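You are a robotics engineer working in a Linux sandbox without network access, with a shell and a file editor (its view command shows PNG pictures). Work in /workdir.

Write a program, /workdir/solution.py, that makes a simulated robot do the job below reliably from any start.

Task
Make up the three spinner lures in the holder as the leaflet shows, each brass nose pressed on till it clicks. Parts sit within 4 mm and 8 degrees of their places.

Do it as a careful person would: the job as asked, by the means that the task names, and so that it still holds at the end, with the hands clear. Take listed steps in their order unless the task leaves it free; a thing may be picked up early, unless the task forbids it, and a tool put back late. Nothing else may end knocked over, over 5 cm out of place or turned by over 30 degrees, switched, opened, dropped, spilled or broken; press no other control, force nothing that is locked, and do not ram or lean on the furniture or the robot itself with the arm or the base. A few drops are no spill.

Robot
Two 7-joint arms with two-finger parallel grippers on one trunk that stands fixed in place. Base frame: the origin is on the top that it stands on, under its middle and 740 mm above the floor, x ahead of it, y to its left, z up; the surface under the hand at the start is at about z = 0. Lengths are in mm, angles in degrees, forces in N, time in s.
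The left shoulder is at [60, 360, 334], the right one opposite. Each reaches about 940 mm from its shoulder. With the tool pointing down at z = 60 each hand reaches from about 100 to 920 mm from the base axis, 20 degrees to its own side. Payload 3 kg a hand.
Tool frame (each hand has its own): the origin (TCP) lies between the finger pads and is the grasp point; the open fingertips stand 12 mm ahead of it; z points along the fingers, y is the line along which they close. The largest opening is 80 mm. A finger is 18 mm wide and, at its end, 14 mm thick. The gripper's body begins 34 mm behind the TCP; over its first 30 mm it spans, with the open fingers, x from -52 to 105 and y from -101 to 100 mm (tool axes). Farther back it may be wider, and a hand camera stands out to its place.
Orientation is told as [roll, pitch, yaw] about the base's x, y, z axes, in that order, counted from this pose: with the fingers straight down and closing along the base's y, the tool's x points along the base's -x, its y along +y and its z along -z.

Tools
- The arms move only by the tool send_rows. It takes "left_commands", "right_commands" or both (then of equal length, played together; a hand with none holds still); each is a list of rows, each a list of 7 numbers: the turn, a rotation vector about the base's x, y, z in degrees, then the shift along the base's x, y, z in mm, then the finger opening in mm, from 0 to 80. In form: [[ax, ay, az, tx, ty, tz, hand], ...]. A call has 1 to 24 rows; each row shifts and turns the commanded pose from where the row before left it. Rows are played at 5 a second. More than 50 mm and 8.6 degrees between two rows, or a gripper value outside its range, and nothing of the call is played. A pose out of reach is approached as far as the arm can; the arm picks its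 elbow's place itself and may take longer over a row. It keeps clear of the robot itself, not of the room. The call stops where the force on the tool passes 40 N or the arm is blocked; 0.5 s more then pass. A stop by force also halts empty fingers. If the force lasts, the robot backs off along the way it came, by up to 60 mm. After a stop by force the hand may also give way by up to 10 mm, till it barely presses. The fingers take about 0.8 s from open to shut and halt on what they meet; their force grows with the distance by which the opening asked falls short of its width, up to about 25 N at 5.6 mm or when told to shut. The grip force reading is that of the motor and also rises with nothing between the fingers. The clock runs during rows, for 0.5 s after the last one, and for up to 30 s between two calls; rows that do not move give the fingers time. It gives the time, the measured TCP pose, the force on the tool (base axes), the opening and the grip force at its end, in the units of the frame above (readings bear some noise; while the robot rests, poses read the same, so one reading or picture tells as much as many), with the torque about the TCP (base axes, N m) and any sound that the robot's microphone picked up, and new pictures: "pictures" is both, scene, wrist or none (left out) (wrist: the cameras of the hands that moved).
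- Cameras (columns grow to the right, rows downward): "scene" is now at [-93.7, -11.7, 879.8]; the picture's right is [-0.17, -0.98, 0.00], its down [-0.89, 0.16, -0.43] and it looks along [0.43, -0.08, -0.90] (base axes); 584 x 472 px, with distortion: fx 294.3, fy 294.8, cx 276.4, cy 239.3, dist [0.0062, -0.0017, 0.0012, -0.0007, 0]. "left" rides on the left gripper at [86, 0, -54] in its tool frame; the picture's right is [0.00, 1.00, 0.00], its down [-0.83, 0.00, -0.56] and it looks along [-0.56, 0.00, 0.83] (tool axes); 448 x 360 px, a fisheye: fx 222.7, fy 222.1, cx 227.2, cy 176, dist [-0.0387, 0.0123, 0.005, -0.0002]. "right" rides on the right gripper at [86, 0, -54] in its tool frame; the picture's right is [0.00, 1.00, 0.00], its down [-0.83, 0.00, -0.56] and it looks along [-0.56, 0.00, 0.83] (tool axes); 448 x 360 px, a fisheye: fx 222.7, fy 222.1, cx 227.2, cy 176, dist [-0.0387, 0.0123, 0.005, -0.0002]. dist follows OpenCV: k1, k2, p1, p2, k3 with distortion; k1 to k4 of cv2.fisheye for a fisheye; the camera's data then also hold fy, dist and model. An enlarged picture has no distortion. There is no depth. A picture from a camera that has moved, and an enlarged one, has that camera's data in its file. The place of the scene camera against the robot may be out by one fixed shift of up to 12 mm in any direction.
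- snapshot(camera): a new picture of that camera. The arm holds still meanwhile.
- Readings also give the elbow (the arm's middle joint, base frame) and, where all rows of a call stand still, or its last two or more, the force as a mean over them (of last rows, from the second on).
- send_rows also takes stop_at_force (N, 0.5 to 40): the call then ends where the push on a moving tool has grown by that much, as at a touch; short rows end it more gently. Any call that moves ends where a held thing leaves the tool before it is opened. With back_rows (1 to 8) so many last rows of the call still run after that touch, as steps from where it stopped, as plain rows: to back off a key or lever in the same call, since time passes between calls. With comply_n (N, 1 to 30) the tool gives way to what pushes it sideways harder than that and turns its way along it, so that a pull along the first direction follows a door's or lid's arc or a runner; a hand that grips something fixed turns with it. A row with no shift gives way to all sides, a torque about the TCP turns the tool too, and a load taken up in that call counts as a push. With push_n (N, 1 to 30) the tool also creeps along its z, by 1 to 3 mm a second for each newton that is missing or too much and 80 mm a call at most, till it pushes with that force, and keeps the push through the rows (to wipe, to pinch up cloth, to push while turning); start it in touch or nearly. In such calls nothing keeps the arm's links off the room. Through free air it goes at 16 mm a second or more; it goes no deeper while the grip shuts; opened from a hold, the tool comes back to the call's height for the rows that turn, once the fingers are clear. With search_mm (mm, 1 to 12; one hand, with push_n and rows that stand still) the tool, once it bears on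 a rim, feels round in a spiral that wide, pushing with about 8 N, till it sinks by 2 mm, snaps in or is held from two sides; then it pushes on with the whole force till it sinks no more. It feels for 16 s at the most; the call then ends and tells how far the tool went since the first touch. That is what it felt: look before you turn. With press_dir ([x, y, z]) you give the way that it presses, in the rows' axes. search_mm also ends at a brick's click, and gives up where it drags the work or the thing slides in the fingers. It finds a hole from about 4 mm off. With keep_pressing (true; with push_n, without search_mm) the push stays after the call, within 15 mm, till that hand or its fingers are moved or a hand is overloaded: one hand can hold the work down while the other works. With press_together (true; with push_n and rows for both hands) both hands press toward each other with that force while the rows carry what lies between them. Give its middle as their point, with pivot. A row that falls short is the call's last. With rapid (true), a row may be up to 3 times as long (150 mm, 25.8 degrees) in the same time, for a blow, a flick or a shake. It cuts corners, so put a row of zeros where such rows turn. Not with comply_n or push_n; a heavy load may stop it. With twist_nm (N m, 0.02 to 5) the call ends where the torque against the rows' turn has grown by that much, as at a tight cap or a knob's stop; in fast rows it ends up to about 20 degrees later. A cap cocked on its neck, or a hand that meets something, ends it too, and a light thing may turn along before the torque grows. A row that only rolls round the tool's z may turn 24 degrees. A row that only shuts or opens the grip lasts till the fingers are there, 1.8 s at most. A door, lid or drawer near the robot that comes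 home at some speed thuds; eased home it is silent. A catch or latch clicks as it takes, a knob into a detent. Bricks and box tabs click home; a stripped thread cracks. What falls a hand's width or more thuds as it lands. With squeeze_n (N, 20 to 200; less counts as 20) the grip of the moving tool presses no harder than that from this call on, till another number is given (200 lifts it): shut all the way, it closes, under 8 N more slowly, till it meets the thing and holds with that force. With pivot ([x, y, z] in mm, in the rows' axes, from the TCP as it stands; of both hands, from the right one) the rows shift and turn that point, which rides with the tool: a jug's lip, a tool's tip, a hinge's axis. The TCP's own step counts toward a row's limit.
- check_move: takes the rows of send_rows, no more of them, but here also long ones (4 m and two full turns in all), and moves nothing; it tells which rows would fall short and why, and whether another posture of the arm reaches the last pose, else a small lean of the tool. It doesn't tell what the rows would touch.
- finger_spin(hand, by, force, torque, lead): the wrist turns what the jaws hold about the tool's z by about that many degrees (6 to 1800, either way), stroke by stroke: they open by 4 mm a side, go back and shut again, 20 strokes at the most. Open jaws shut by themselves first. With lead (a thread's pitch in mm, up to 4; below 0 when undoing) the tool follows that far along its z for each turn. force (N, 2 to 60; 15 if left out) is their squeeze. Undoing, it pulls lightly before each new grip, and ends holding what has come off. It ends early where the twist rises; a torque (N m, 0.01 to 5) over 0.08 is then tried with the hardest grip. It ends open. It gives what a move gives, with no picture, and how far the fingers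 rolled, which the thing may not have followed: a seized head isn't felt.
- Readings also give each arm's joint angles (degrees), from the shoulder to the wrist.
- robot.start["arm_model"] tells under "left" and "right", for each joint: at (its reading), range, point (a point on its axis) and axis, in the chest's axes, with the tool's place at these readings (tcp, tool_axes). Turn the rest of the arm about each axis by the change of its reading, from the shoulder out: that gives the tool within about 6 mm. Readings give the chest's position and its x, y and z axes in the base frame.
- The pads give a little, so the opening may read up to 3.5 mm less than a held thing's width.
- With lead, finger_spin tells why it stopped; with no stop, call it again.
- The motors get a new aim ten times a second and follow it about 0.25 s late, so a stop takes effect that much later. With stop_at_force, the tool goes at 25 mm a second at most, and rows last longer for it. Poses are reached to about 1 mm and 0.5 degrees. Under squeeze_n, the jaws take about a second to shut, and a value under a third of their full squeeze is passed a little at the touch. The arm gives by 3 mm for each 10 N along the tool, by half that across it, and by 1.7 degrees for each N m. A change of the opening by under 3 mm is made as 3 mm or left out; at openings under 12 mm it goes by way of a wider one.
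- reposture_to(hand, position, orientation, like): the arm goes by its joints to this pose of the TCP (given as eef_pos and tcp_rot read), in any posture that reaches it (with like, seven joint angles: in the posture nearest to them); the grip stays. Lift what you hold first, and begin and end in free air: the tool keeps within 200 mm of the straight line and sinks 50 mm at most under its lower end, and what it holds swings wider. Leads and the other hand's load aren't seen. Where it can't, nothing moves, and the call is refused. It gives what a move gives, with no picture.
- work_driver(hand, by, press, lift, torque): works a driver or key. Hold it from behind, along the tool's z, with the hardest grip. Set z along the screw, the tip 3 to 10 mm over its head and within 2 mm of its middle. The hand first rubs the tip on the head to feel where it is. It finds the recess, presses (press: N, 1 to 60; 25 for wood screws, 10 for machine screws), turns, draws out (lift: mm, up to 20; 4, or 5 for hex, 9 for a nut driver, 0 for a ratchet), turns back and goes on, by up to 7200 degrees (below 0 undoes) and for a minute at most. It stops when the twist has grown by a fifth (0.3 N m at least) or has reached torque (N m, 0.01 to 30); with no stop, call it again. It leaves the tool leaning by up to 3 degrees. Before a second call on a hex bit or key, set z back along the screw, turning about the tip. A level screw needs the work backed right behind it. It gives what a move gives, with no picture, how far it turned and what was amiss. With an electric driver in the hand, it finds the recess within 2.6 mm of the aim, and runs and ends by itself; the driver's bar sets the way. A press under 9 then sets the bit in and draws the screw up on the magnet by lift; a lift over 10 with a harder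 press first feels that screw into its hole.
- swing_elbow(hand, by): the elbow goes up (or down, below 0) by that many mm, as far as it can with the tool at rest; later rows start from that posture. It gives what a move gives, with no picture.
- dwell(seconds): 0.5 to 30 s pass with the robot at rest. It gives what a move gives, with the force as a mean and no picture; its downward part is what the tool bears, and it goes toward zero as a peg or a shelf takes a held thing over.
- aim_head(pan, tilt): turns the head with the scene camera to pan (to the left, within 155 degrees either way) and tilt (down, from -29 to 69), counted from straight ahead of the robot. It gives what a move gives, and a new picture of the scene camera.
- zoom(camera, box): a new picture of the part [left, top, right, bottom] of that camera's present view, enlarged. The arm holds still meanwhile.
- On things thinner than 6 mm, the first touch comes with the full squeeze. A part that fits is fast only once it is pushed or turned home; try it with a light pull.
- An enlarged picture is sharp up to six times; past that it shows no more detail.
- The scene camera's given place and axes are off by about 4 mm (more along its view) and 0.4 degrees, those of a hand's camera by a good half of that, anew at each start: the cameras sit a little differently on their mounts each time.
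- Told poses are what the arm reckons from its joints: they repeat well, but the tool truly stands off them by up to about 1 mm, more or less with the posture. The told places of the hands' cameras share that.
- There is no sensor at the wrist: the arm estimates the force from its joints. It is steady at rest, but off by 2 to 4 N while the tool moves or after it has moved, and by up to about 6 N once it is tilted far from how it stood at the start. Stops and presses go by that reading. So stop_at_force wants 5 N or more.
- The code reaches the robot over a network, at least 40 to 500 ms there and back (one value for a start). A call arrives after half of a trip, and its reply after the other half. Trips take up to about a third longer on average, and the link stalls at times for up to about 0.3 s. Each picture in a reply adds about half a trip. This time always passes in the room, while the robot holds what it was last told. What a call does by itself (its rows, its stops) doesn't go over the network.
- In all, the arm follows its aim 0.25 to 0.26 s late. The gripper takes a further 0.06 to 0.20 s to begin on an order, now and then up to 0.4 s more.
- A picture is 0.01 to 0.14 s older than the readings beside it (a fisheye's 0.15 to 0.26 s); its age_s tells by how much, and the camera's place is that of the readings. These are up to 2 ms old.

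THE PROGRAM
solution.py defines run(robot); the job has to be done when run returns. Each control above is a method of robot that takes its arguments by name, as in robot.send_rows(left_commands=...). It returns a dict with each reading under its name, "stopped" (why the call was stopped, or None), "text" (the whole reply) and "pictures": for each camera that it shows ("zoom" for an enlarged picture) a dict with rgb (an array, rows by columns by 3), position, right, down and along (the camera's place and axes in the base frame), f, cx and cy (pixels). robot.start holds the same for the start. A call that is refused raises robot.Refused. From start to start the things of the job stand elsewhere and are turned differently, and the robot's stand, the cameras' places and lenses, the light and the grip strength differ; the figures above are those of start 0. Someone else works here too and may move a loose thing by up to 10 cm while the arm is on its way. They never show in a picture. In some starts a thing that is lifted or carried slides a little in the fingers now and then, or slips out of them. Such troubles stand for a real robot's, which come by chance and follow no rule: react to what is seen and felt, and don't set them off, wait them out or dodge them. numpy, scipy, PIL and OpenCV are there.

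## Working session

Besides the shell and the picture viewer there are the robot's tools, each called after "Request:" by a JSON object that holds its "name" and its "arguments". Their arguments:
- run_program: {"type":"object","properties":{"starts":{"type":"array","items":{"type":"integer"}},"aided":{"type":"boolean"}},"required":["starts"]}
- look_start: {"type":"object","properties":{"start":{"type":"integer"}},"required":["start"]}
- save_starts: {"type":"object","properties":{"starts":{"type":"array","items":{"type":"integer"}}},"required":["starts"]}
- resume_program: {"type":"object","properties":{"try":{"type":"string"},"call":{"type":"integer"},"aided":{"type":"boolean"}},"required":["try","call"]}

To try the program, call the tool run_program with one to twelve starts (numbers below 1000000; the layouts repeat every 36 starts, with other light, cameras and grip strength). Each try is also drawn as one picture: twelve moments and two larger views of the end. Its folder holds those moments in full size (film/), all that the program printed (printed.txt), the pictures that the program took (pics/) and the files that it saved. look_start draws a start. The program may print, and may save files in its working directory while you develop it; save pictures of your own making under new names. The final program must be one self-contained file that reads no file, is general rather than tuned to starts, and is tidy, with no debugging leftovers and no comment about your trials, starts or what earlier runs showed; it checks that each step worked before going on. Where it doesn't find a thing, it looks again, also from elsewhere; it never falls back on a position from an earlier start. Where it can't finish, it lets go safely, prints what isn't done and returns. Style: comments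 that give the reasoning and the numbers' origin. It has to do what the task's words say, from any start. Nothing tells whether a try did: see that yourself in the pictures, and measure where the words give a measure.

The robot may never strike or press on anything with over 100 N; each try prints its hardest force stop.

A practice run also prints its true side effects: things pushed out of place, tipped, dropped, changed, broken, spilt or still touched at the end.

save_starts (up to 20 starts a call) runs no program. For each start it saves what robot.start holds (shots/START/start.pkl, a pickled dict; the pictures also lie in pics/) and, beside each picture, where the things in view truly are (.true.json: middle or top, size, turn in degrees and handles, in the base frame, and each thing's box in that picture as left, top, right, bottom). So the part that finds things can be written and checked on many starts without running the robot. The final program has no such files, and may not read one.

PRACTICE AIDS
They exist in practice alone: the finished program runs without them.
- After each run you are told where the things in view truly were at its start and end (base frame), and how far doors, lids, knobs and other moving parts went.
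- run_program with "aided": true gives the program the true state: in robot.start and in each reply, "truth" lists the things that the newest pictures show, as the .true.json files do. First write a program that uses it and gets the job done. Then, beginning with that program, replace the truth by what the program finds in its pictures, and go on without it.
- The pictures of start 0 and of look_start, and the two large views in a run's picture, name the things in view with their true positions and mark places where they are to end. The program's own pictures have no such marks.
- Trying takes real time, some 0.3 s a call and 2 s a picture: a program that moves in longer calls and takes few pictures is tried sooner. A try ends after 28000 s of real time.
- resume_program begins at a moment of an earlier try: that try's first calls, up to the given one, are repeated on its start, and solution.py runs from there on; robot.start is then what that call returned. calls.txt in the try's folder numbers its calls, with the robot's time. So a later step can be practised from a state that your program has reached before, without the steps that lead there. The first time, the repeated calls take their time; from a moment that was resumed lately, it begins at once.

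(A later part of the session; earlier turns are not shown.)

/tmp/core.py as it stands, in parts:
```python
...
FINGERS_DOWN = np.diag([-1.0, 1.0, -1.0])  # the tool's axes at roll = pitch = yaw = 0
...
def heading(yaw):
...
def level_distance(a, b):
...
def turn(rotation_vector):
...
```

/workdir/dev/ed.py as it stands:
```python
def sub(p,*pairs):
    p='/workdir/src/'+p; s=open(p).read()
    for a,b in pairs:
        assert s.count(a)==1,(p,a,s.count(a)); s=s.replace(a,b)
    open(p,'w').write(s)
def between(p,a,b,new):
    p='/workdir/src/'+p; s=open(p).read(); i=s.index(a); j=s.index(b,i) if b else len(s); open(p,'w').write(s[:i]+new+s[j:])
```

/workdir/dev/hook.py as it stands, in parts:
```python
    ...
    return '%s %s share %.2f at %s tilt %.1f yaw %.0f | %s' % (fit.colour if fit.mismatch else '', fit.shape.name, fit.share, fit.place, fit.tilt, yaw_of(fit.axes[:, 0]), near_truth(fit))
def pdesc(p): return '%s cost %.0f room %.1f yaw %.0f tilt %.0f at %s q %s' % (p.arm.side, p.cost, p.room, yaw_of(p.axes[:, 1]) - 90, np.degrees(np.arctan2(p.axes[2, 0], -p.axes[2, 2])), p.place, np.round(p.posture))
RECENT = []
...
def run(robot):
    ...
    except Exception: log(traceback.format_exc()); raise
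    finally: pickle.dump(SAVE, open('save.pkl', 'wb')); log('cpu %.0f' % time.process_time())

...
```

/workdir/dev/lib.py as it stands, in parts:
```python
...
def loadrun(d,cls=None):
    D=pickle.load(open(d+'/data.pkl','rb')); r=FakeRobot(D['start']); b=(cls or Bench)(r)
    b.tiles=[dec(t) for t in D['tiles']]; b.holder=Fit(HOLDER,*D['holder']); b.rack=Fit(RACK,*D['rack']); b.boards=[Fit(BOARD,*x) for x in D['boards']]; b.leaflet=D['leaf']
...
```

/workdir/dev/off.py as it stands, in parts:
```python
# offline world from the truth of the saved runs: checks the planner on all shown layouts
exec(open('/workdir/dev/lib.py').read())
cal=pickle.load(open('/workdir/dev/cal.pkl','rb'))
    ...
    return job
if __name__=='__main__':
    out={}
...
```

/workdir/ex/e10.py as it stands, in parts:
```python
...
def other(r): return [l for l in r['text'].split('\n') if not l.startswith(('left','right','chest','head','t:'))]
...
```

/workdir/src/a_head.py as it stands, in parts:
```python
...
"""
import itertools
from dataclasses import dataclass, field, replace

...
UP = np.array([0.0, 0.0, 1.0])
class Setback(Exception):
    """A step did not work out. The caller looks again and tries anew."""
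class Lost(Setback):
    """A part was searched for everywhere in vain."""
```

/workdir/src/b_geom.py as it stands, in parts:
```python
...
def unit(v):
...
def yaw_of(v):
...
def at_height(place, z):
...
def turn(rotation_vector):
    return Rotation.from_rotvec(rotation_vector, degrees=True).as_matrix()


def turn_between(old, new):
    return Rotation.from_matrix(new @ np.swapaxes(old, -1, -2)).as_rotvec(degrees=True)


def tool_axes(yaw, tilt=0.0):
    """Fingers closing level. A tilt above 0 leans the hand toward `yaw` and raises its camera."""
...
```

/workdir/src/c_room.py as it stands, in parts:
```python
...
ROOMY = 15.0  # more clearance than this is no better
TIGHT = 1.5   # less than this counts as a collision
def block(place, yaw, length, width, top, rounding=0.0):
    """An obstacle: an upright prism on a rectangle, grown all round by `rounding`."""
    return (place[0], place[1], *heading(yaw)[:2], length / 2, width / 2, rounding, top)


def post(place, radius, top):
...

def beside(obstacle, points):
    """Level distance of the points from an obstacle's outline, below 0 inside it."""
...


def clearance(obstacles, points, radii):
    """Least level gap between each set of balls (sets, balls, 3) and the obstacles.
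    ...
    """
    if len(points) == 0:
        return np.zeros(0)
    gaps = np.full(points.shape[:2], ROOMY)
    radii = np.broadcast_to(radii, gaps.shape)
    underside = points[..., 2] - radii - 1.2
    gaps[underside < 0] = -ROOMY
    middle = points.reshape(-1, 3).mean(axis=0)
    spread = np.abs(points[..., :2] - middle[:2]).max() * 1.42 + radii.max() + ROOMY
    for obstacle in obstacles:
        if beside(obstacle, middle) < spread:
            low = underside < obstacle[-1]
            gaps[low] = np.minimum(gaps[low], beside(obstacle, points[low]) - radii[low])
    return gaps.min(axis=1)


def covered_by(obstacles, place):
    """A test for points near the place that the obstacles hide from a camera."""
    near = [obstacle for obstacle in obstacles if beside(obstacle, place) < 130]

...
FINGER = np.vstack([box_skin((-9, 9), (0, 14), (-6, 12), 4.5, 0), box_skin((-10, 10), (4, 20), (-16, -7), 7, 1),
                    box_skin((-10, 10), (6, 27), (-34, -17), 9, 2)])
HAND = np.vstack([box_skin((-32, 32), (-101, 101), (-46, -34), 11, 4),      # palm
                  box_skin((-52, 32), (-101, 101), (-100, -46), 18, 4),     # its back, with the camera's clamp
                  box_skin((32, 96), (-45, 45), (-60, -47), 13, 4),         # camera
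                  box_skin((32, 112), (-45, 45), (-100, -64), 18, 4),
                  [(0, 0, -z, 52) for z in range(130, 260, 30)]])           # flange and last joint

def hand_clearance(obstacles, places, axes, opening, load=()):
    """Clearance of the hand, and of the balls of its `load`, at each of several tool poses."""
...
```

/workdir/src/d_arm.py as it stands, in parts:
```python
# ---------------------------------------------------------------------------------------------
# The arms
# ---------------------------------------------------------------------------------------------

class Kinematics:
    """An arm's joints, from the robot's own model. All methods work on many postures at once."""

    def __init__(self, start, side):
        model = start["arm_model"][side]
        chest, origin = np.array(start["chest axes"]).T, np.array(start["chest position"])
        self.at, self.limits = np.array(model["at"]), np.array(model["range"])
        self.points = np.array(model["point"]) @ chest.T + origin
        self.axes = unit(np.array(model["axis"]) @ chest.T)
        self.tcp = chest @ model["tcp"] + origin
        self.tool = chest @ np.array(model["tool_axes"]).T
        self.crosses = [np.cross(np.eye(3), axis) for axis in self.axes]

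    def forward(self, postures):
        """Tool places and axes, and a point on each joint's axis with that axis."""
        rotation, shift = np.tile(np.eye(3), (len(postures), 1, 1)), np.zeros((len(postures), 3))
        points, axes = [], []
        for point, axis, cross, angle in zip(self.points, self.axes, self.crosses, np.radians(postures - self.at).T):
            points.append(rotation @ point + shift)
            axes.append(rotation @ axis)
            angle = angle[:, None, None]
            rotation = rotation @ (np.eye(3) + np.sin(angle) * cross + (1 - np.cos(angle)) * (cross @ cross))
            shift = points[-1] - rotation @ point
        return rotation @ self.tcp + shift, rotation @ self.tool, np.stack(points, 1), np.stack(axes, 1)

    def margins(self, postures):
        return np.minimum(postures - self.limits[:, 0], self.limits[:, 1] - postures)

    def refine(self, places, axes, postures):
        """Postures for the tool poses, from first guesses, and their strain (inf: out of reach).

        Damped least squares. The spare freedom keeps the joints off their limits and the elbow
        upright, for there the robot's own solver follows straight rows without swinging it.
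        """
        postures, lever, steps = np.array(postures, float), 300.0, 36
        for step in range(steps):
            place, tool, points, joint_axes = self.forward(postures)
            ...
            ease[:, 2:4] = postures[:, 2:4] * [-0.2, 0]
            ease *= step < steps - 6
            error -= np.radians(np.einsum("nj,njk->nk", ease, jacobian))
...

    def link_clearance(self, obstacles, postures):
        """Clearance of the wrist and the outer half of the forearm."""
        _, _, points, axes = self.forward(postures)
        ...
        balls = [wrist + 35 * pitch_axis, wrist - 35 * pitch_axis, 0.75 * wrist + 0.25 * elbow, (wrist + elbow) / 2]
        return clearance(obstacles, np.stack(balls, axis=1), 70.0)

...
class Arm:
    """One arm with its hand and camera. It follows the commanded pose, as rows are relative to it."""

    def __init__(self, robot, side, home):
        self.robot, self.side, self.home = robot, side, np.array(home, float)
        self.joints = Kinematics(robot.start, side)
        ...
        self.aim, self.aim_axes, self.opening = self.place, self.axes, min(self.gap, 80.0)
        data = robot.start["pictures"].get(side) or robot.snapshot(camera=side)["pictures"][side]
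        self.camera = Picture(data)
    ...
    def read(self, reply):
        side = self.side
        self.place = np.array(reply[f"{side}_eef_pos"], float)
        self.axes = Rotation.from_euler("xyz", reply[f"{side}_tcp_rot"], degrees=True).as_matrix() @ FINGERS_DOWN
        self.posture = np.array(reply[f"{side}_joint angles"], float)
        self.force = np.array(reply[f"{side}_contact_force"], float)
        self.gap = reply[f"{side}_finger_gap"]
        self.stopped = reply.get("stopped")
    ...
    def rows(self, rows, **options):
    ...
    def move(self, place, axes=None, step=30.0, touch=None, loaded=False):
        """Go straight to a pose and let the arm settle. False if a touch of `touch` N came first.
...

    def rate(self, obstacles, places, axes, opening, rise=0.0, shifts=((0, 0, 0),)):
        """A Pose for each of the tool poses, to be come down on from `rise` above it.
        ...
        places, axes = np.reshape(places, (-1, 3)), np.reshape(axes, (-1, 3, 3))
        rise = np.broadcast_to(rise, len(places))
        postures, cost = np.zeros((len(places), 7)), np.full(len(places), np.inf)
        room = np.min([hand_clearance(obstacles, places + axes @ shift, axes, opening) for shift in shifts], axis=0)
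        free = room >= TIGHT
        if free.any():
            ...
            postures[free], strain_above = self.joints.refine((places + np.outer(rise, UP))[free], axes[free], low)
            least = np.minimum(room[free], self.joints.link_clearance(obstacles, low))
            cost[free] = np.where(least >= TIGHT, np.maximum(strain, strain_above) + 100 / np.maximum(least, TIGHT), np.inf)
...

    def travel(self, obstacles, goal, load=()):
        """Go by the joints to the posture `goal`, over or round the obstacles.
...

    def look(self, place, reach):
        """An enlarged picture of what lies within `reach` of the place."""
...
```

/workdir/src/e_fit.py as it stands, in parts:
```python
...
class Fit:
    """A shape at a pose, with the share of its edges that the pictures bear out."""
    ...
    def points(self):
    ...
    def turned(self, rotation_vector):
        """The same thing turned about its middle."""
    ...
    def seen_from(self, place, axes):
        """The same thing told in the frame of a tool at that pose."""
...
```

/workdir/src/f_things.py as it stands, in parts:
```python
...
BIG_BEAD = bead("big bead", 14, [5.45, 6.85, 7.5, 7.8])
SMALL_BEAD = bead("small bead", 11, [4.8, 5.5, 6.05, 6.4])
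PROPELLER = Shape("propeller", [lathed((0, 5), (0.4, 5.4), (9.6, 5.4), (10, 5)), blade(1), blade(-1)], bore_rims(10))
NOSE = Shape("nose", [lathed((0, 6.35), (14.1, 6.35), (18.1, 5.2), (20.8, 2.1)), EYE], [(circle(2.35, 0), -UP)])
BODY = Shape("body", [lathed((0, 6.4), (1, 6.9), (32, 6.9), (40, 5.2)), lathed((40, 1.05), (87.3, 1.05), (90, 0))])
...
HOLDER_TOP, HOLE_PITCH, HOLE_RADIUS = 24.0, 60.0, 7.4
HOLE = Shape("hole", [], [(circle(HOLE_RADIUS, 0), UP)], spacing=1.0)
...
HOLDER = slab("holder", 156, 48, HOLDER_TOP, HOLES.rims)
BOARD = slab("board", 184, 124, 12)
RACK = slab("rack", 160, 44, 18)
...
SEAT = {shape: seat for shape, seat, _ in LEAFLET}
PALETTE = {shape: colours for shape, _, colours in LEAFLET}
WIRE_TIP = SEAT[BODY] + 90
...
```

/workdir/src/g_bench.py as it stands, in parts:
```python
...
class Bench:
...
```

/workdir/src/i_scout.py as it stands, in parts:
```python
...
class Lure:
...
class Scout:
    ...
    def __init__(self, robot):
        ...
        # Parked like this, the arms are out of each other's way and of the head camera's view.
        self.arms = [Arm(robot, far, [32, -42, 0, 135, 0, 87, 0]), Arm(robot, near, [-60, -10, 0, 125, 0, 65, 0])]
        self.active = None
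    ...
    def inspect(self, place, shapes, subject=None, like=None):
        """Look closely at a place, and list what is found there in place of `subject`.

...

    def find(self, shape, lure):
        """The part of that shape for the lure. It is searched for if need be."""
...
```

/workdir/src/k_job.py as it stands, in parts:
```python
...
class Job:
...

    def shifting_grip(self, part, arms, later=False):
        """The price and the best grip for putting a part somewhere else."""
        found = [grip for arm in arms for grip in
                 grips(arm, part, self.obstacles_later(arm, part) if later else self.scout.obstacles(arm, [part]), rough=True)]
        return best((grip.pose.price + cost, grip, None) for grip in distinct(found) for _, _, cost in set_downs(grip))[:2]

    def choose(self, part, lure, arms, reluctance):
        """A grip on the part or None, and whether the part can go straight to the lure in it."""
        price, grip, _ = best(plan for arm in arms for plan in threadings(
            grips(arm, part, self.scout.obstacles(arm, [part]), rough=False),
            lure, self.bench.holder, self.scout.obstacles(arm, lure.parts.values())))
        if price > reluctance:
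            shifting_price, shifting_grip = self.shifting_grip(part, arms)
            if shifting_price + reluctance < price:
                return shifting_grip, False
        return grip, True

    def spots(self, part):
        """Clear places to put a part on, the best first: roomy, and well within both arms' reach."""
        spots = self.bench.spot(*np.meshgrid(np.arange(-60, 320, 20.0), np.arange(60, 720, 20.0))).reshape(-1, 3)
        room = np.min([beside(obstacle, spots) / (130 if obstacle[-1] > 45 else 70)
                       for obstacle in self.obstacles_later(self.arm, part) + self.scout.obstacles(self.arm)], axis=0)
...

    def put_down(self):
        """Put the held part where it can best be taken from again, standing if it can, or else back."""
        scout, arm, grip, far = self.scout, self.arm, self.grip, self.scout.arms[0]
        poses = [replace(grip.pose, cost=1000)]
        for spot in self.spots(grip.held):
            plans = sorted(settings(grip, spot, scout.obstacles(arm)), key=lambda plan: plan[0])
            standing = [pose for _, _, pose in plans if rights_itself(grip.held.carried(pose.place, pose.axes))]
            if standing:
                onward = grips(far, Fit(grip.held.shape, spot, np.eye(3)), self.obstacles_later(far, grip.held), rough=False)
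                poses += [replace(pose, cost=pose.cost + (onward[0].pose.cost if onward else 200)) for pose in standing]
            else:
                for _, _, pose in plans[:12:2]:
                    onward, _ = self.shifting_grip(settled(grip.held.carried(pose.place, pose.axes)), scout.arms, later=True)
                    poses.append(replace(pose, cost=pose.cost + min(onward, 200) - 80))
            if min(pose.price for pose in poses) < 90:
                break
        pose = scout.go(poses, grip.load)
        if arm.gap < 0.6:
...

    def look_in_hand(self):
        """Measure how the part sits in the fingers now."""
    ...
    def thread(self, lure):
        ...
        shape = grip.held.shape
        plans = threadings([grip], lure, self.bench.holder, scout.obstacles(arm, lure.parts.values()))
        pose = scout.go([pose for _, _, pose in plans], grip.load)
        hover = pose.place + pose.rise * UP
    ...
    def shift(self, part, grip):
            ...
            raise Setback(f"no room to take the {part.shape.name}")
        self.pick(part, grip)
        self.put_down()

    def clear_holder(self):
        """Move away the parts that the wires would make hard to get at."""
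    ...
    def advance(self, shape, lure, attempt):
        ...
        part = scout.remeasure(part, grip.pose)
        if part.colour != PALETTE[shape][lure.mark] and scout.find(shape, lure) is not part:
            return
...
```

```bash
cd /workdir; cp -r src dev/src_021; python - <<'E'
exec(open('dev/ed.py').read())
sub('a_head.py',("import itertools\n","import heapq\nimport itertools\n"))
between('c_room.py','    if len(points) == 0:\n        return np.zeros(0)','def covered_by','''    if len(points) == 0:
        return np.zeros(0)
    radii = np.broadcast_to(radii, points.shape[1])
    underside = points[..., 2] - radii - 1.2
    lowest = underside.min(axis=1)
    gaps = np.where(lowest < 0, -ROOMY, ROOMY)
    middles = points[:, ::7].mean(axis=1)
    spreads = (level_distance(points.T, middles.T[:, None]).T + radii).max(axis=1)
    for obstacle in obstacles:
        near = np.flatnonzero((gaps >= 0) & (lowest < obstacle[-1]) & (beside(obstacle, middles) < spreads + gaps))
        if len(near):
            sets, balls = np.nonzero(underside[near] < obstacle[-1])
            found = beside(obstacle, points[near[sets], balls]) - radii[balls]
            gaps[near] = np.minimum(gaps[near], np.minimum.reduceat(found, np.searchsorted(sets, range(len(near)))))
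    return gaps


''')
between('c_room.py','def hand_clearance',None,'''def hand_balls(places, axes, opening, load=()):
    """The balls of the hand and its `load` at each of several tool poses, and their radii."""
    finger = FINGER + [0, opening / 2, 0, 0]
    balls = np.vstack([HAND, finger, finger * [1, -1, 1, 1], *load]).astype(np.float32)
    return np.float32(places)[:, None] + balls[:, :3] @ np.swapaxes(np.float32(axes), 1, 2), balls[:, 3]


''')
sub('c_room.py',('''    return (place[0], place[1], *heading(yaw)[:2], length / 2, width / 2, rounding, top)''','''    return tuple(map(float, (*place[:2], *heading(yaw)[:2], length / 2, width / 2, rounding, top)))'''),
('''def beside(obstacle, points):''','''def grown(obstacle, wider, taller):
    return (*obstacle[:-2], obstacle[-2] + wider, obstacle[-1] + taller)


def beside(obstacle, points):'''))
sub('d_arm.py',('''    def link_clearance(self, obstacles, postures):
        """Clearance of the wrist and the outer half of the forearm."""''','''    def link_balls(self, postures):
        """Balls for the wrist and the outer half of the forearm, and their radii."""'''),
("        return clearance(obstacles, np.stack(balls, axis=1), 70.0)","        return np.stack(balls, axis=1).astype(np.float32), np.full(len(balls), 70, np.float32)"),
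("    def __init__(self, robot, side, home):\n        self.robot, self.side, self.home = robot, side, np.array(home, float)",
 "    def __init__(self, robot, side, home, hub):\n        \"\"\"`home` is the posture it is parked in, `hub` a place where the hand is free to turn.\"\"\"\n        self.robot, self.side, self.home, self.hub = robot, side, np.array(home, float), hub"),
("        room = np.min([hand_clearance(obstacles, places + axes @ shift, axes, opening) for shift in shifts], axis=0)\n",
"""        room = np.full(len(places), ROOMY)
        for shift in shifts:
            free = room >= TIGHT
            room[free] = np.minimum(room[free], clearance(obstacles, *hand_balls((places + axes @ shift)[free], axes[free], opening)))
"""),
("self.joints.link_clearance(obstacles, low))","clearance(obstacles, *self.joints.link_balls(low)))"))
between('d_arm.py','    def travel(','    def look(','''    def stopovers(self, ends):
        """Postures to go by between two: above each end, on from there to the hub, and drawn up high."""
        places, axes, _, _ = self.joints.forward(ends)
        raised = [places + lift * UP for lift in (50, 130, 230)]
        targets = raised + [raised[1] + share * (self.hub - raised[1]) for share in (0.2, 0.5, 1)]
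        postures, strain = self.joints.refine(np.vstack(targets), *(np.concatenate([v] * len(targets)) for v in (axes, ends)))
        return [*postures[np.isfinite(strain)], *(np.array([end[0], -15, 0, 115, 0, 80, end[6]]) for end in ends)]

    def route(self, obstacles, goal, load, barred):
        """The shortest clear way to a posture by the stopovers (A*), as a list of postures."""
        def balls(postures):
            hand = hand_balls(*self.joints.forward(postures)[:2], self.gap, load)
            return [np.concatenate(pair, axis=axis) for pair, axis in zip(zip(hand, self.joints.link_balls(postures)), (1, 0))]

        def length(a, b):
            return np.linalg.norm((b - a) / STRIDE)

        # Keep 8 mm over and beside everything, or what the ends of the way leave of that.
        ends, things = np.array([self.posture, goal]), []
        at_ends = balls(ends)
        for thing in [*obstacles, post(self.base, 2000, 0)]:
            room = clearance([grown(thing, 0, 8)], *at_ends).min()
            things.append(grown(thing, 7, 8) if room >= 8 else grown(thing, min(clearance([thing], *at_ends).min(), 8) - 1, 0))

        def clear(a, b):
            return (not any(length(a, c) + length(b, d) < 0.3 for c, d in barred)
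                    and clearance(things, *balls(np.linspace(a, b, int(np.abs(b - a).max() / 2) + 4))).min() >= 0)

        stops, queue, reached = [*ends, *self.stopovers(ends)], [(0, 0, [0])], set()
        while queue:
            _, gone, path = heapq.heappop(queue)
            if path[-1] in reached or len(path) > 1 and not clear(stops[path[-2]], stops[path[-1]]):
                continue
            if path[-1] == 1:
                return [stops[index] for index in path]
            reached.add(path[-1])
            for index, stop in enumerate(stops):
                further = gone + length(stops[path[-1]], stop) + 0.5
                heapq.heappush(queue, (further + length(stop, goal), further, path + [index]))
        raise Setback(f"no clear way for the {self.side} arm")

    def travel(self, obstacles, goal, load=()):
        """Go by the joints to the posture `goal`, over or round the obstacles.

        `load` holds balls (x, y, z, radius) in the tool frame that stand for a carried thing.
        """
        barred = []  # stretches that the robot has refused, as it keeps clear of itself
        while len(barred) < 4:
            route = self.route(obstacles, goal, load, barred)
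            try:
                for a, b in zip(route, route[1:]):
                    for posture in np.linspace(a, b, int(np.ceil((np.abs(b - a) / STRIDE).max())) + 1)[1:]:
                        self.reposture(posture)
                return
            except self.robot.Refused:
                barred += [(a, b), (self.posture, b)]
        raise Setback(f"the {self.side} arm refuses the way")

    def reposture(self, posture):
        (place,), (axes,), _, _ = self.joints.forward(posture[None])
        angles = Rotation.from_matrix(axes @ FINGERS_DOWN).as_euler("xyz", degrees=True)
        self.read(self.robot.reposture_to(hand=self.side, position=place.tolist(), orientation=angles.tolist(),
                                          like=posture.tolist()))
        if self.stopped or np.linalg.norm(self.place - place) > 3:
            self.aim, self.aim_axes = self.place, self.axes
            raise Setback(f"the {self.side} arm {self.stopped or 'fell short'}")
        self.aim, self.aim_axes = place, axes

''')
sub('d_arm.py',('class Kinematics:','''# The most that each joint turns in one call. Short stretches pin the robot's own path to the checked one.
STRIDE = np.array([35, 30, 40, 35, 70, 60, 110])


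class Kinematics:'''),("while len(barred) < 4:","for _ in range(3):"))
sub('i_scout.py',("        self.arms = [Arm(robot, far, [32, -42, 0, 135, 0, 87, 0]), Arm(robot, near, [-60, -10, 0, 125, 0, 65, 0])]",
"""        self.arms = [Arm(robot, far, [32, -42, 0, 135, 0, 87, 0], self.bench.spot(130, 290, 250)),
                     Arm(robot, near, [-60, -10, 0, 125, 0, 65, 0], self.bench.spot(130, 560, 250))]"""))
E
grep -n "hand_clearance\|link_clearance" src/*.py
```

```text
(no output)
```

```bash
cd /workdir; python - <<'E'
exec(open('dev/ed.py').read())
sub('b_geom.py',("    return Rotation.from_rotvec(rotation_vector, degrees=True).as_matrix()","    return cv2.Rodrigues(np.radians(np.array(rotation_vector, float)))[0]"))
between('c_room.py','def hand_balls',None,'''def hand_balls(places, axes, openings, load=()):
    """The balls of the hand and its `load` at each of several tool poses, and their radii."""
    balls = np.vstack([FINGER, FINGER * [1, -1, 1, 1], HAND, *load]).astype(np.float32)
    points = np.float32(places)[:, None] + balls[:, :3] @ np.swapaxes(np.float32(axes), 1, 2)
    outward = (np.reshape(openings, (-1, 1)) / 2 * axes[:, :, 1])[:, None]
    points[:, :len(FINGER)] += outward
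    points[:, len(FINGER):2 * len(FINGER)] -= outward
    return points, balls[:, 3]


''')
sub('d_arm.py',("    def rate(self, obstacles, places, axes, opening, rise=0.0, shifts=((0, 0, 0),)):","    def rate(self, obstacles, places, axes, opening, rise=0.0, shifts=((0, 0, 0),)):"),
("        rise = np.broadcast_to(rise, len(places))\n","        opening, rise = np.broadcast_to(opening, len(places)), np.broadcast_to(rise, len(places))\n"),
("            room[free] = np.minimum(room[free], clearance(obstacles, *hand_balls((places + axes @ shift)[free], axes[free], opening)))",
 "            balls = hand_balls((places + axes @ shift)[free], axes[free], opening[free])\n            room[free] = np.minimum(room[free], clearance(obstacles, *balls))"))
open('src/j_plan.py','w').write('''# ---------------------------------------------------------------------------------------------
# Planning grips
# ---------------------------------------------------------------------------------------------

YAWS = np.arange(0, 360, 15.0)
LIFT = 40.0   # a grip is come down on from this high: enough to draw a body from the rack
HOVER = 12.0  # a part's height over the wire or the hole while both are measured
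AGAIN = 100   # the cost of having to handle a part once more


@dataclass(eq=False)
class Grip:
    held: Fit     # the part in the tool frame
    tilt: float
    opening: float
    width: float  # of the part between the pads
    cost: float
    pose: Pose = None  # in which the part is taken

    @property
    def load(self):
        return [np.c_[self.held.points, np.full(len(self.held.points), 2.0)]]

    def tool_pose(self, part):
        axes = part.axes @ self.held.axes.T
        return part.place - axes @ self.held.place, axes


def finger_reach(tilt):
    """Height of the TCP at which the fingers' lowest corner is 1.5 above the ground."""
    return 1.5 + 12 * np.cos(np.radians(tilt)) + 9 * abs(np.sin(np.radians(tilt)))


def stands(part):
    return part.tilt < (20 if part.shape is BODY else 1)


def holds(part):
    """Ways to take a part, the usual one first: (point between the pads, yaws of the hand, width)."""
    def closing(direction):
        return yaw_of(direction) + np.array([90.0, -90.0])

    shape, bore = part.shape, part.axes[:, 2]
    if shape is PROPELLER:
        # By the hub's sides, the blades' tips or the hub's ends, whichever lie about level.
        return [(part.middle, closing(part.axes[:, k]), width) for k, width in ((1, 10.8), (0, 42.6), (2, 10))
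                if abs(part.axes[2, k]) < 0.6]
    # A lying nose is taken near its shoulder, so that its foot stands out beyond the fingers.
    height, width = {BODY: (68, 2.1), NOSE: (7 if stands(part) else 11.5, 12.7), BIG_BEAD: (7, 15.6), SMALL_BEAD: (5.5, 12.8)}[shape]
    ways = [(part.place + height * bore, YAWS if part.tilt < 1 else closing(np.cross(UP, bore)), width)]
    if shape is not BODY and abs(bore[2]) < 0.45:
        length = shape.points[:, 2].max()
        ways.append((part.place + length / 2 * bore, closing(bore), length))
    return ways


def grips(part, rough, play=6, shift=0, rise=0, cost=0):
    """The grips on a part for threading it or, if `rough`, for shifting it.

    `play` is left beside the part; the fingers are moved by `shift` along their pads and up by `rise`.
    """
    ground, found = max(part.points[:, 2].min(), 0), []
    tilts = (-30, -24, -12, 0, 12, 24, 36, 45, 50) if rough else (-24, -12, 0, 12, 24)
    for rank, (point, yaws, width) in enumerate(holds(part) if rough else holds(part)[:stands(part)]):
        for yaw, tilt in itertools.product(yaws, tilts):
            z = max(point[2], ground + finger_reach(tilt))
            # The pads' lowest corner is to stay under a part that lies low.
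            back = max(12 * np.sin(np.radians(tilt)) - 9 * np.cos(np.radians(tilt)), 0) * (z > point[2])
            held = part.seen_from(at_height(point, z + rise) + (back + shift) * heading(yaw), tool_axes(yaw, tilt))
            found.append(Grip(held, tilt, max(width + 2 * play, 13), width, cost + 0.3 * abs(tilt) + 15 * rank))
    return found


def rated(arm, obstacles, moves):
    """A Pose for each (grip, place, axes, rise, extra cost)."""
    if not moves:
        return []
    chosen, places, axes, rises, extras = zip(*moves)
    poses = arm.rate(obstacles, places, axes, [grip.opening for grip in chosen], rises)
    return [replace(pose, cost=pose.cost + extra) for pose, extra in zip(poses, extras)]


def takings(arm, part, obstacles, rough):
    """The grips that the arm can take on the part where it is, best first."""
    # Where the usual grip is tight, narrower, shifted and shallower ones are tried.
    variants = [(6, 0, 0, 0), (3, 0, 0, 10), (3, 4, 0, 18), (3, -4, 0, 18)]
    variants += [(2.5, shift, 3.8, 40) for shift in (0, 5, -5)] if rough else []
    found, tight = [], range(len(grips(part, rough)))
    for variant in variants:
        options = grips(part, rough, *variant)
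        poses = rated(arm, obstacles, [(options[k], *options[k].tool_pose(part), LIFT, options[k].cost) for k in tight])
        found += [replace(options[k], pose=pose) for k, pose in zip(tight, poses) if np.isfinite(pose.cost)]
        tight = [k for k, pose in zip(tight, poses) if pose.room < 4]
    return sorted(found, key=lambda grip: grip.pose.price)


def distinct(grips):
    """Of grips that hold the part alike, only the first."""
    first = {}
    for grip in grips:
        held = grip.held
        spin = np.abs(held.axes[1, :2]) * (held.shape in (PROPELLER, NOSE))
        first.setdefault((grip.opening, *np.round(np.r_[held.place / 20, held.axes[:, 2], spin], 1)), grip)
    return list(first.values())


def threadings(arm, grips, lure, holder, obstacles):
    """The ways to let go of the part on the lure, as pairs of a grip and a pose."""
    moves = []
    for grip in distinct(grips):
        held, seat = grip.held, SEAT[grip.held.shape]
        entry = HOLDER_TOP if held.shape is BODY else WIRE_TIP
        # The leaflet draws blades and eyes in line with the holder.
        for yaw in yaw_of(holder.axes[:, 0]) + np.array([0, 180]) if held.shape in (PROPELLER, NOSE) else YAWS:
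            place, axes = grip.tool_pose(Fit(held.shape, at_height(lure.hole, seat), turn(yaw * UP)))
            # Beads and propellers slide down by themselves. The palm is 34 behind the TCP and has
            # to stay above the wire's tip.
            least = max(WIRE_TIP - 28 - place[2], 1)
            for drop in [0] if held.shape in (BODY, NOSE) else [least, least + 10]:
                moves.append((grip, place + drop * UP, axes, entry + HOVER - seat - drop, drop))
    return [(move[0], pose) for move, pose in zip(moves, rated(arm, obstacles, moves)) if np.isfinite(pose.cost)]


def landed(part):
    """How a part comes to rest on the bench when let go. A body tips at 9 degrees, the others past 33."""
    if part.shape not in (NOSE, BODY) and part.tilt > 90:
        part = part.turned(180 * part.axes[:, 0])
    pitch = 0 if part.tilt < (3 if part.shape is BODY else 23) else 90
    part = part.turned((part.tilt - pitch) * unit(np.cross(part.axes[:, 2], UP)))
    return replace(part, place=part.place - part.points[:, 2].min() * UP)


def set_downs(grip):
    """Tilts at which the part can be put down: (tilt, the TCP's place from the spot at yaw 0, cost)."""
    held = grip.held
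    bore = held.axes[:, 2] * (1 if held.shape in (NOSE, BODY) else -np.sign(held.axes[2, 2]))
    upright, options = np.degrees(np.arctan2(bore[0], -bore[2])), []
    for tilt in {grip.tilt, *(round(np.clip(upright, *span)) for span in ((-30, 50), (-24, 45), (-12, 24)))}:
        carried = held.carried(np.zeros(3), tool_axes(0, tilt))
        resting = 0.3 - carried.points[:, 2].min()
        drop = max(finger_reach(tilt) - resting, 0)
        # Where it cannot be stood up, it is put down as it was.
        if stands(landed(carried)) or tilt == grip.tilt:
            cost = 1.2 * abs(tilt - upright) if stands(landed(carried)) else AGAIN
            options.append((tilt, at_height(-carried.middle, resting + drop), cost + 3 * drop))
    return options


def least_set_down(grip):
    return min(cost for _, _, cost in set_downs(grip))


def prospects(arm, landings, obstacles):
    """What it would cost the arm to take the next step with a part, from each of several yaws at one spot."""
    part = landings[0]
    if stands(part):
        useful = [(grip, 0) for grip in grips(part, rough=False)]
    else:
        useful = [(grip, least_set_down(grip)) for grip in grips(part, rough=True)]
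        useful = [(grip, cost) for grip, cost in useful if cost < AGAIN] or useful
    if stands(part) and part.shape is not PROPELLER:
        landings = [part]  # it is round, so its yaw makes no difference
    moves = [(grip, *grip.tool_pose(landing), LIFT, grip.cost + cost) for landing in landings for grip, cost in useful]
    costs = np.reshape([pose.cost for pose in rated(arm, obstacles, moves)], (len(landings), -1))
    return np.resize(costs.min(axis=1, initial=3 * AGAIN), len(YAWS))


def settings(arm, grip, spot, obstacles, next_arm, obstacles_then):
    """Poses for putting the part down on a spot, with the cost of the next step included."""
    found = []
    for tilt, offset, cost in set_downs(grip):
        poses = rated(arm, obstacles, [(grip, spot + turn(yaw * UP) @ offset, tool_axes(yaw, tilt), LIFT, cost) for yaw in YAWS])
        if any(np.isfinite(pose.cost) for pose in poses):
            onward = prospects(next_arm, [landed(grip.held.carried(pose.place, pose.axes)) for pose in poses], obstacles_then)
            found += [replace(pose, cost=pose.cost + more) for pose, more in zip(poses, onward)]
    return found


def best(plans):
    """The cheapest of pairs of a price and a grip."""
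    return min(plans, key=lambda plan: plan[0], default=(np.inf, None))


''')
between('k_job.py','    def shifting_grip(','    def spots(','''    def shifting_grip(self, part, arms, later=False):
        """The price and the best grip for putting a part somewhere else."""
        found = [grip for arm in arms for grip in
                 takings(arm, part, self.obstacles_later(arm, part) if later else self.scout.obstacles(arm, [part]), rough=True)]
        found.sort(key=lambda grip: grip.pose.price)
        return best((grip.pose.price + least_set_down(grip), grip) for grip in distinct(found))

    def choose(self, part, lure, arms, reluctance):
        """A grip on the part or None, and whether the part can go straight to the lure in it."""
        price, grip = best((grip.pose.price + pose.price, grip) for arm in arms for grip, pose in threadings(
            arm, takings(arm, part, self.scout.obstacles(arm, [part]), rough=False),
            lure, self.bench.holder, self.scout.obstacles(arm, lure.parts.values())))
        if price > reluctance:
            shifting_price, shifting_grip = self.shifting_grip(part, arms)
            if shifting_price + reluctance < price:
                return shifting_grip, False
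        return grip, True

''')
between('k_job.py','    def put_down(','    def look_in_hand(','''    def put_down(self):
        """Put the held part where it can best be taken from again, standing if it can, or else back."""
        scout, arm, grip, far = self.scout, self.arm, self.grip, self.scout.arms[0]
        poses = [replace(grip.pose, cost=1000)]
        for spot in self.spots(grip.held):
            poses += settings(arm, grip, spot, scout.obstacles(arm), far, self.obstacles_later(far, grip.held))
            if min(pose.price for pose in poses) < least_set_down(grip) + 70:
                break
        pose = scout.go(poses, grip.load)
        if arm.gap < 0.6:
            self.check_hold()
        if arm.move(pose.place + 12 * UP, pose.axes, step=5, touch=8):
            arm.move(pose.place, step=1.5, touch=5.5)
        part = self.let_go(pose.place[2] + LIFT)
        scout.parts.append(part if pose is poses[0] else landed(part))

''')
sub('k_job.py',("        plans = threadings([grip], lure, self.bench.holder, scout.obstacles(arm, lure.parts.values()))\n        pose = scout.go([pose for _, _, pose in plans], grip.load)",
"        plans = threadings(arm, [grip], lure, self.bench.holder, scout.obstacles(arm, lure.parts.values()))\n        pose = scout.go([pose for _, pose in plans], grip.load)"),
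("        self.pick(part, grip)\n        self.put_down()\n","        self.pick(part, grip)\n        self.put_down()\n        self.scout.remeasure(self.scout.parts[-1])\n"),
("< 60:\n                later","< 110:\n                later"),
("(130 if obstacle[-1] > 45 else 70)","(145 if obstacle[-1] > 45 else 70)"))
between('i_scout.py','    def find(',None,'''    def choices(self, shape, lure):
        """The known parts of that shape that have the lure's colour, the one seen last first."""
        wanted = [PALETTE[shape][other.mark] for other in self.lacking(shape)]
        parts = [part for part in self.parts[::-1] if part.shape is shape]
        mismatch = np.reshape([part.mismatch[colour] for part in parts for colour in wanted], (len(parts), len(wanted)))
        colours = [part.colour for part in parts]
        if len(parts) >= len(wanted):
            # In a full set, the best sharing out is safer than one part's own best match.
            for row, column in zip(*linear_sum_assignment(mismatch)):
                colours[row] = wanted[column] if mismatch[row, column] < 0.1 else colours[row]
        return [part for part, colour in zip(parts, colours) if colour == PALETTE[shape][lure.mark]]

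    def find(self, shape, lure):
        """The part of that shape for the lure. It is searched for if need be."""
        for search in (self.survey, self.sweep):
            if not self.choices(shape, lure):
                search()
        for part in self.choices(shape, lure):
            return part
        raise Lost(f"the {PALETTE[shape][lure.mark]} {shape.name} is nowhere to be seen")


''')
sub('k_job.py',("        if part.colour != PALETTE[shape][lure.mark] and scout.find(shape, lure) is not part:","        if part not in scout.choices(shape, lure):"))
E
cat > dev/sim.py <<'E'
# kinematic stand-in for the robot: checks the planning on the shown layouts and on random ones
exec(open('/workdir/dev/lib.py').read())
import copy, builtins, traceback
W={**pickle.load(open('/workdir/dev/world0.pkl','rb')),**pickle.load(open('/workdir/dev/world1.pkl','rb'))}
DIRS=sorted(W,key=lambda s:s[-3:]); SH={s.name:s for s in SEAT}
try: LITE=pickle.load(open('/workdir/dev/lite.pkl','rb'))
except FileNotFoundError:
    LITE={}
    for d in DIRS:
        D=pickle.load(open('/workdir/'+d+'/data.pkl','rb')); LITE[d]=dict(start={k:v for k,v in D['start'].items() if k!='pictures'},leaf=D['leaf'])
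    pickle.dump(LITE,open('/workdir/dev/lite.pkl','wb'))
VERB=int(os.environ.get('V',0))
def say(*a):
    if VERB: builtins.print('[%d]'%R.calls,*a,flush=True)
def print(*a):
    say('PRINT',*a)
    if 'in place' not in str(a[0]) and 'is done' not in str(a[0]): R.notes.append(str(a[0]))
def tinted(f,c): return replace(f,mismatch={k:0. if k==c else 1. for k in PALETTE[f.shape]},share=.9,length=50)
class Sim(FakeRobot):
    def __init__(s,d,seed):
        super().__init__(LITE[d]['start']); s.d=d; s.calls=s.pics=s.picks=0; s.notes=[]; s.held=None; s.rng=np.random.default_rng(seed); s.seed=seed
        s.k={a:Kinematics(s.start,a) for a in('left','right')}; s.q={a:np.array(s.start[a+'_joint angles'],float) for a in s.k}; s.gap={a:80. for a in s.k}; s.on=[]; s.heard=None; s.worst=0
    def populate(s,job):
        b=job.bench; w=W[s.d]; b.leaflet=LITE[s.d]['leaf']
        b.holder,b.rack,*b.boards=[Fit(sh,*x) for sh,x in zip((HOLDER,RACK,BOARD,BOARD),w['big'])]; s.job=job
        parts=[Fit(SH[n],p,a) for n,p,a,m,_ in w['parts'] if s.seed==0 or n=='body']; s.parts=parts
        for sh in SEAT:
            while sum(p.shape is sh for p in parts)<3: parts.append(s.scatter(sh))
            for p,c in zip([p for p in parts if p.shape is sh],s.rng.permutation(PALETTE[sh])): p.__dict__.update(tinted(p,c).__dict__)
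    def scatter(s,sh,near=None,spread=100):
        b=s.job.bench
        while True:
            X=b.spot(s.rng.uniform(-65,310),s.rng.uniform(20,790)) if near is None else at_height(near+s.rng.uniform(-spread,spread,3),0)
            lying=sh is NOSE or s.rng.random()<(.04 if near is None else .5)
            f=Fit(sh,X,turn(s.rng.uniform(0,360)*UP)@turn([0,90*lying,0] if sh is not PROPELLER else [90*lying,0,0])); f=replace(f,place=f.place-f.points[:,2].min()*UP)
            things=b.obstacles()+[t for p in s.parts+s.on for t in footprints(p)]
            for bd in b.boards:
                if beside(b.outline(bd),f.points).max()<-2: f=replace(f,place=f.place+12*UP); things.remove(b.outline(bd))
            if min(beside(t,f.points).min()-(30 if t[-1]>120 else 0) for t in things)>(4 if near is None else 1) and level_distance(X,b.spot(-212,297))>155: return f
    def reply(s):
        s.calls+=1; out={'stopped':None,'heard':s.heard}; s.heard=None
        for a,k in s.k.items():
            p,A,_,_=k.forward(s.q[a][None]); out.update({a+'_eef_pos':p[0],a+'_tcp_rot':Rotation.from_matrix(A[0]@FINGERS_DOWN).as_euler('xyz',degrees=True),a+'_joint angles':s.q[a],a+'_contact_force':np.zeros(3),a+'_finger_gap':s.gap[a]})
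        if s.calls>2500: raise SystemExit
        return out
    def check(s,a,qs,what):
        if s.job.bench.holder is None or not s.job.scout.lures: return
        p,A,_,_=s.k[a].forward(qs); things=s.job.bench.obstacles()+[t for f in s.parts+s.on if what=='travel' or level_distance(f.middle,p[-1])>45 and level_distance(f.middle,p[0])>45 for t in footprints(f)]
        c=clearance(things,*hand_balls(p,A,s.gap[a])).min()
        if c<-1.5: s.notes.append('HIT %s %.0f at call %d'%(what,c,s.calls)); say(s.notes[-1])
    def reposture_to(s,hand,position,orientation,like):
        s.check(hand,np.linspace(s.q[hand],like,5),'travel'); s.q[hand]=np.array(like); s.slip(hand); return s.reply()
    def slip(s,a):
        if s.held and s.rng.random()<SLIP:
            p=s.k[a].forward(s.q[a][None])[0][0]
            if s.held.shape is not BODY: f=s.scatter(s.held.shape,p,60); s.parts.append(tinted(f,s.held.colour)); s.held=None; s.gap[a]=0; s.notes.append('slip')
    def send_rows(s,stop_at_force=None,**kw):
        (key,rows),=kw.items(); a=key[:-9]; rows=np.array(rows); k=s.k[a]; (p,),(A,),_,_=k.forward(s.q[a][None]); q0=s.q[a]
        if np.abs(rows[:,:6]).max()>0:
            for r in rows: p=p+r[3:6]; A=turn(r[:3])@A
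            q,_=k.refine(p[None],A[None],q0[None]); s.q[a]=q[0]; s.check(a,np.linspace(q0,q[0],4),'rows')
            if s.held and s.held.shape is NOSE and abs(s.held.carried(p,A).place[2]-82)<1.5: s.heard='snap'
        o=rows[-1,6]
        if o==0 and s.gap[a]>0 and not s.held:
            f=min(s.parts,key=lambda f:level_distance(f.middle,p),default=None); s.gap[a]=0
            if f and f.shape is s.want.held.shape and np.linalg.norm(f.seen_from(p,A).middle-s.want.held.middle)<4: s.parts.remove(f); s.held=replace(s.want.held,mismatch=f.mismatch); s.gap[a]=s.want.width-.4; s.picks+=1
        elif o>0:
            s.gap[a]=o
            if s.held:
                f=s.held.carried(p,A); s.held=None; l=[l for l in s.job.scout.lures if level_distance(l.hole,f.place)<3]
                if l: s.on.append(replace(f,place=at_height(l[0].hole,SEAT[f.shape])))
                else:
                    g=landed(f); z=f.points[:,2].min(); s.parts.append(g if z<8 else f)
        return s.reply()
def look(s,place,reach): R.calls+=1; R.pics+=1; return None
Arm.look=look
def set_up(s):
    R.populate(R.job); b=s.bench
    for a in s.arms: R.q[a.side]=a.home.copy(); R.gap[a.side]=30.; a.read(R.reply()); a.aim,a.aim_axes,a.opening=a.place,a.axes,30.; a.mount=np.array([86,0,-54.]),np.eye(3)
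    s.unsure=[block(b.rack.place,yaw_of(b.rack.axes[:,0]),104,0,96,20)]
    s.lures=[Lure(k,b.holder.place+b.holder.axes@[(k-1)*60,0,24]) for k in range(3)]; R.calls+=60
Scout.set_up=set_up; Scout.correct_head=lambda s:None; Bench.photograph=lambda s:None; Bench.map=lambda s:None; Bench.uncorrected=lambda s,p:p
Bench.blobs=lambda s,p,st:[(.5,at_height(f.middle,8)) for f in R.parts if not(f.shape is BODY and f.tilt<20)]
def recognise(pictures,place,shapes,obstacles,reach=14):
    c=[f for f in R.parts if f.shape in shapes and level_distance(f.middle,place)<reach]; return replace(min(c,key=lambda f:level_distance(f.middle,place))) if c else None
def find_standing(guesses,pictures,hidden,reach,heights=(0,),sway=1):
    c=[f for f in R.parts+R.on if f.shape is guesses[0].shape and level_distance(f.place,guesses[0].place)<reach]; return replace(c[0]) if c else None
def find_hole(place,pictures): return Fit(HOLE,place,np.eye(3))
Job.look_in_hand=lambda s:(look(0,0,0),s.grip.held.carried(s.arm.place,s.arm.axes))[1]
def pdesc(p): return '%s cost %.0f room %.1f yaw %.0f tilt %.0f nw %s q %s' % (p.arm.side, p.cost, p.room, yaw_of(p.axes[:, 1]) - 90, np.degrees(np.arctan2(p.axes[2, 0], -p.axes[2, 2])), nw(p.place), np.round(p.posture))
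def nw(p): return np.round([p@R.job.bench.inward,p@R.job.bench.along]).astype(int)
_pick=Job.pick
def pick(s,part,grip):
    R.want=grip; say('pick',part.shape.name,'tilt %.0f'%part.tilt,nw(part.middle),'open %.0f'%grip.opening,pdesc(grip.pose))
    if grip.pose.cost>60: R.notes.append('dear %s %s %.0f r%.1f'%(part.shape.name,nw(part.middle),grip.pose.cost,grip.pose.room))
    _pick(s,part,grip)
Job.pick=pick
_go=Scout.go
def go(s,poses,load=()):
    p=_go(s,poses,load)
    if load: say('  to',pdesc(p))
    return p
Scout.go=go
SLIP=float(os.environ.get('SLIP',0))
def one(i,seed):
    global R
    R=Sim(DIRS[i],seed); t=time.process_time(); job=R.job=Job(R)
    try: job.do(); job.attempt(job.scout.park)
    except SystemExit: R.notes.append('CAP')
    except Exception: traceback.print_exc()
    from collections import Counter
    builtins.print(i,seed,'OK ' if len(R.on)==15 else 'FAIL','calls',R.calls,'pics',R.pics,'picks',R.picks,'cpu %.0f'%(time.process_time()-t),'|','; '.join('%s%s'%(k,' x%d'%v if v>1 else '') for k,v in Counter(R.notes).items()),flush=True)
    return job
if __name__=='__main__':
    for a in sys.argv[1:]:
        i,seed=a.split(':')
        for i in (range(*map(int,i.split('-'))) if '-' in i else [int(i)]): one(i,int(seed))
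E
export OMP_NUM_THREADS=1 OPENBLAS_NUM_THREADS=1; python -m cProfile -o /tmp/prof dev/sim.py 2:0; python -c "
import pstats;pstats.Stats('/tmp/prof').sort_stats('cumtime').print_stats(32)" | cut -c1-120 | tail -34
```

```text
2 0 FAIL calls 161 pics 32 picks 1 cpu 17 | moving the silver propeller away from the holder
    518/1    0.078    0.000   19.042   19.042 {built-in method builtins.exec}
        1    0.010    0.010   19.042   19.042 dev/sim.py:1(<module>)
        1    0.000    0.000   16.675   16.675 dev/sim.py:105(one)
        1    0.000    0.000   16.666   16.666 <string>:1870(do)
        4    0.000    0.000   16.666    4.166 <string>:1859(attempt)
       16    0.005    0.000   14.133    0.883 <string>:1257(inspect)
       16    0.002    0.000   14.076    0.880 <string>:1171(glance)
6120/1974    0.008    0.000   13.482    0.007 {built-in method builtins.all}
        6    0.000    0.000   13.478    2.246 <string>:1873(<genexpr>)
        1    0.000    0.000   13.473   13.473 <string>:1294(take_stock)
       67    0.043    0.001   10.836    0.162 <string>:379(rate)
       31    0.104    0.003   10.782    0.348 <string>:1157(viewpoints)
        1    0.001    0.001   10.664   10.664 <string>:1305(follow)
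      155    1.119    0.007    9.966    0.064 <string>:251(refine)
       51    0.005    0.000    5.092    0.100 <string>:278(solve)
     5650    1.083    0.000    3.554    0.001 <string>:60(turn_between)
        1    0.000    0.000    3.188    3.188 <string>:1834(advance)
        1    0.000    0.000    3.188    3.188 <string>:1816(clear_holder)
     6047    2.388    0.000    3.125    0.001 <string>:236(forward)
     1263    1.181    0.001    3.122    0.002 <string>:148(clearance)
        3    0.001    0.000    2.193    0.731 <string>:1584(shifting_grip)
        5    0.008    0.002    2.133    0.427 <string>:1453(takings)
       36    0.002    0.000    2.048    0.057 <string>:1444(rated)
       17    0.000    0.000    1.953    0.115 dev/sim.py:99(go)
       17    0.008    0.000    1.952    0.115 <string>:1141(go)
       18    0.002    0.000    1.893    0.105 <string>:442(travel)
    56355    1.891    0.000    1.891    0.000 <string>:139(beside)
    628/7    0.009    0.000    1.813    0.259 <frozen importlib._bootstrap>:1349(_find_and_load)
    626/7    0.006    0.000    1.812    0.259 <frozen importlib._bootstrap>:1304(_find_and_load_unlocked)
    599/8    0.006    0.000    1.810    0.226 <frozen importlib._bootstrap>:911(_load_unlocked)
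    489/8    0.003    0.000    1.809    0.226 <frozen importlib._bootstrap_external>:1017(exec_module)
  1471/16    0.008    0.000    1.803    0.113 <frozen importlib._bootstrap>:480(_call_with_frames_removed)

Traceback (most recent call last):
  File "dev/sim.py", line 108, in one
    try: job.do(); job.attempt(job.scout.park)
         ~~~~~~^^
  File "<string>", line 1883, in do
  File "<string>", line 1864, in attempt
  File "<string>", line 1840, in advance
  File "<string>", line 1824, in clear_holder
  File "<string>", line 1813, in shift
  File "<string>", line 1659, in put_down
  File "<string>", line 1544, in settings
  File "<string>", line 1527, in prospects
  File "<string>", line 1434, in grips
TypeError: slice indices must be integers or None or have an __index__ method
```

```bash
cd /workdir; python - <<'E'
exec(open('dev/ed.py').read())
sub('b_geom.py',("    return Rotation.from_matrix(new @ np.swapaxes(old, -1, -2)).as_rotvec(degrees=True)",
'''    """The rotation vector that takes the old axes to the new ones."""
    rotation = new @ np.swapaxes(old, -1, -2)
    skew = (rotation - np.swapaxes(rotation, -1, -2))[..., [2, 0, 1], [1, 2, 0]]
    angle = np.arctan2(np.linalg.norm(skew, axis=-1), np.einsum("...ii", rotation) - 1)
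    return unit(skew) * np.degrees(angle)[..., None]'''))
sub('j_plan.py',("[:stands(part)]","[:int(stands(part))]"))
sub('d_arm.py',("300.0, 36","300.0, 28"),("steps - 6","steps - 5"))
E
export OMP_NUM_THREADS=1 OPENBLAS_NUM_THREADS=1; (python dev/sim.py 0-10:0 > /tmp/a.txt 2>&1 &); timeout 570 python dev/sim.py 10-20:0 > /tmp/b.txt 2>&1; cat /tmp/a.txt /tmp/b.txt
```

```text
0 0 FAIL calls 935 pics 173 picks 33 cpu 125 | moving the silver propeller away from the holder; dear propeller [ 37 472] 65 r3.5; dear small bead [-15  83] 95 r3.6 x10; no arm finds a way there x10
1 0 FAIL calls 642 pics 126 picks 17 cpu 54 | no room to take the gold propeller x9; dear nose [286 562] 61 r3.5
2 0 OK  calls 822 pics 155 picks 24 cpu 65 | moving the silver propeller away from the holder; dear nose [306 371] 77 r15.0
3 0 FAIL calls 634 pics 127 picks 16 cpu 65 | no room to take the brass nose x20
4 0 FAIL calls 637 pics 126 picks 16 cpu 66 | no room to take the gold propeller x8
5 0 FAIL calls 994 pics 171 picks 38 cpu 109 | 
6 0 OK  calls 758 pics 151 picks 21 cpu 62 | moving the orange big bead away from the holder; moving the brass nose away from the holder
10 0 OK  calls 760 pics 147 picks 21 cpu 70 | dear nose [128 269] 71 r2.5
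11 0 OK  calls 743 pics 147 picks 20 cpu 75 | moving the silver propeller away from the holder
12 0 FAIL calls 936 pics 167 picks 35 cpu 98 | moving the brass nose away from the holder
13 0 OK  calls 729 pics 145 picks 20 cpu 70 | dear propeller [164 106] 63 r2.6; dear propeller [266 277] 74 r15.0; dear propeller [181  29] 91 r1.8
14 0 FAIL calls 893 pics 155 picks 34 cpu 127 | dear nose [135 456] 104 r1.9; no room to take the white small bead x9
15 0 OK  calls 788 pics 157 picks 23 cpu 87 | moving the yellow small bead away from the holder; moving the orange big bead away from the holder; dear nose [296 589] 87 r3.8; dear nose [167 157] 137 r2.2; no arm finds a way there; dear nose [167 157] 97 r2.2
```

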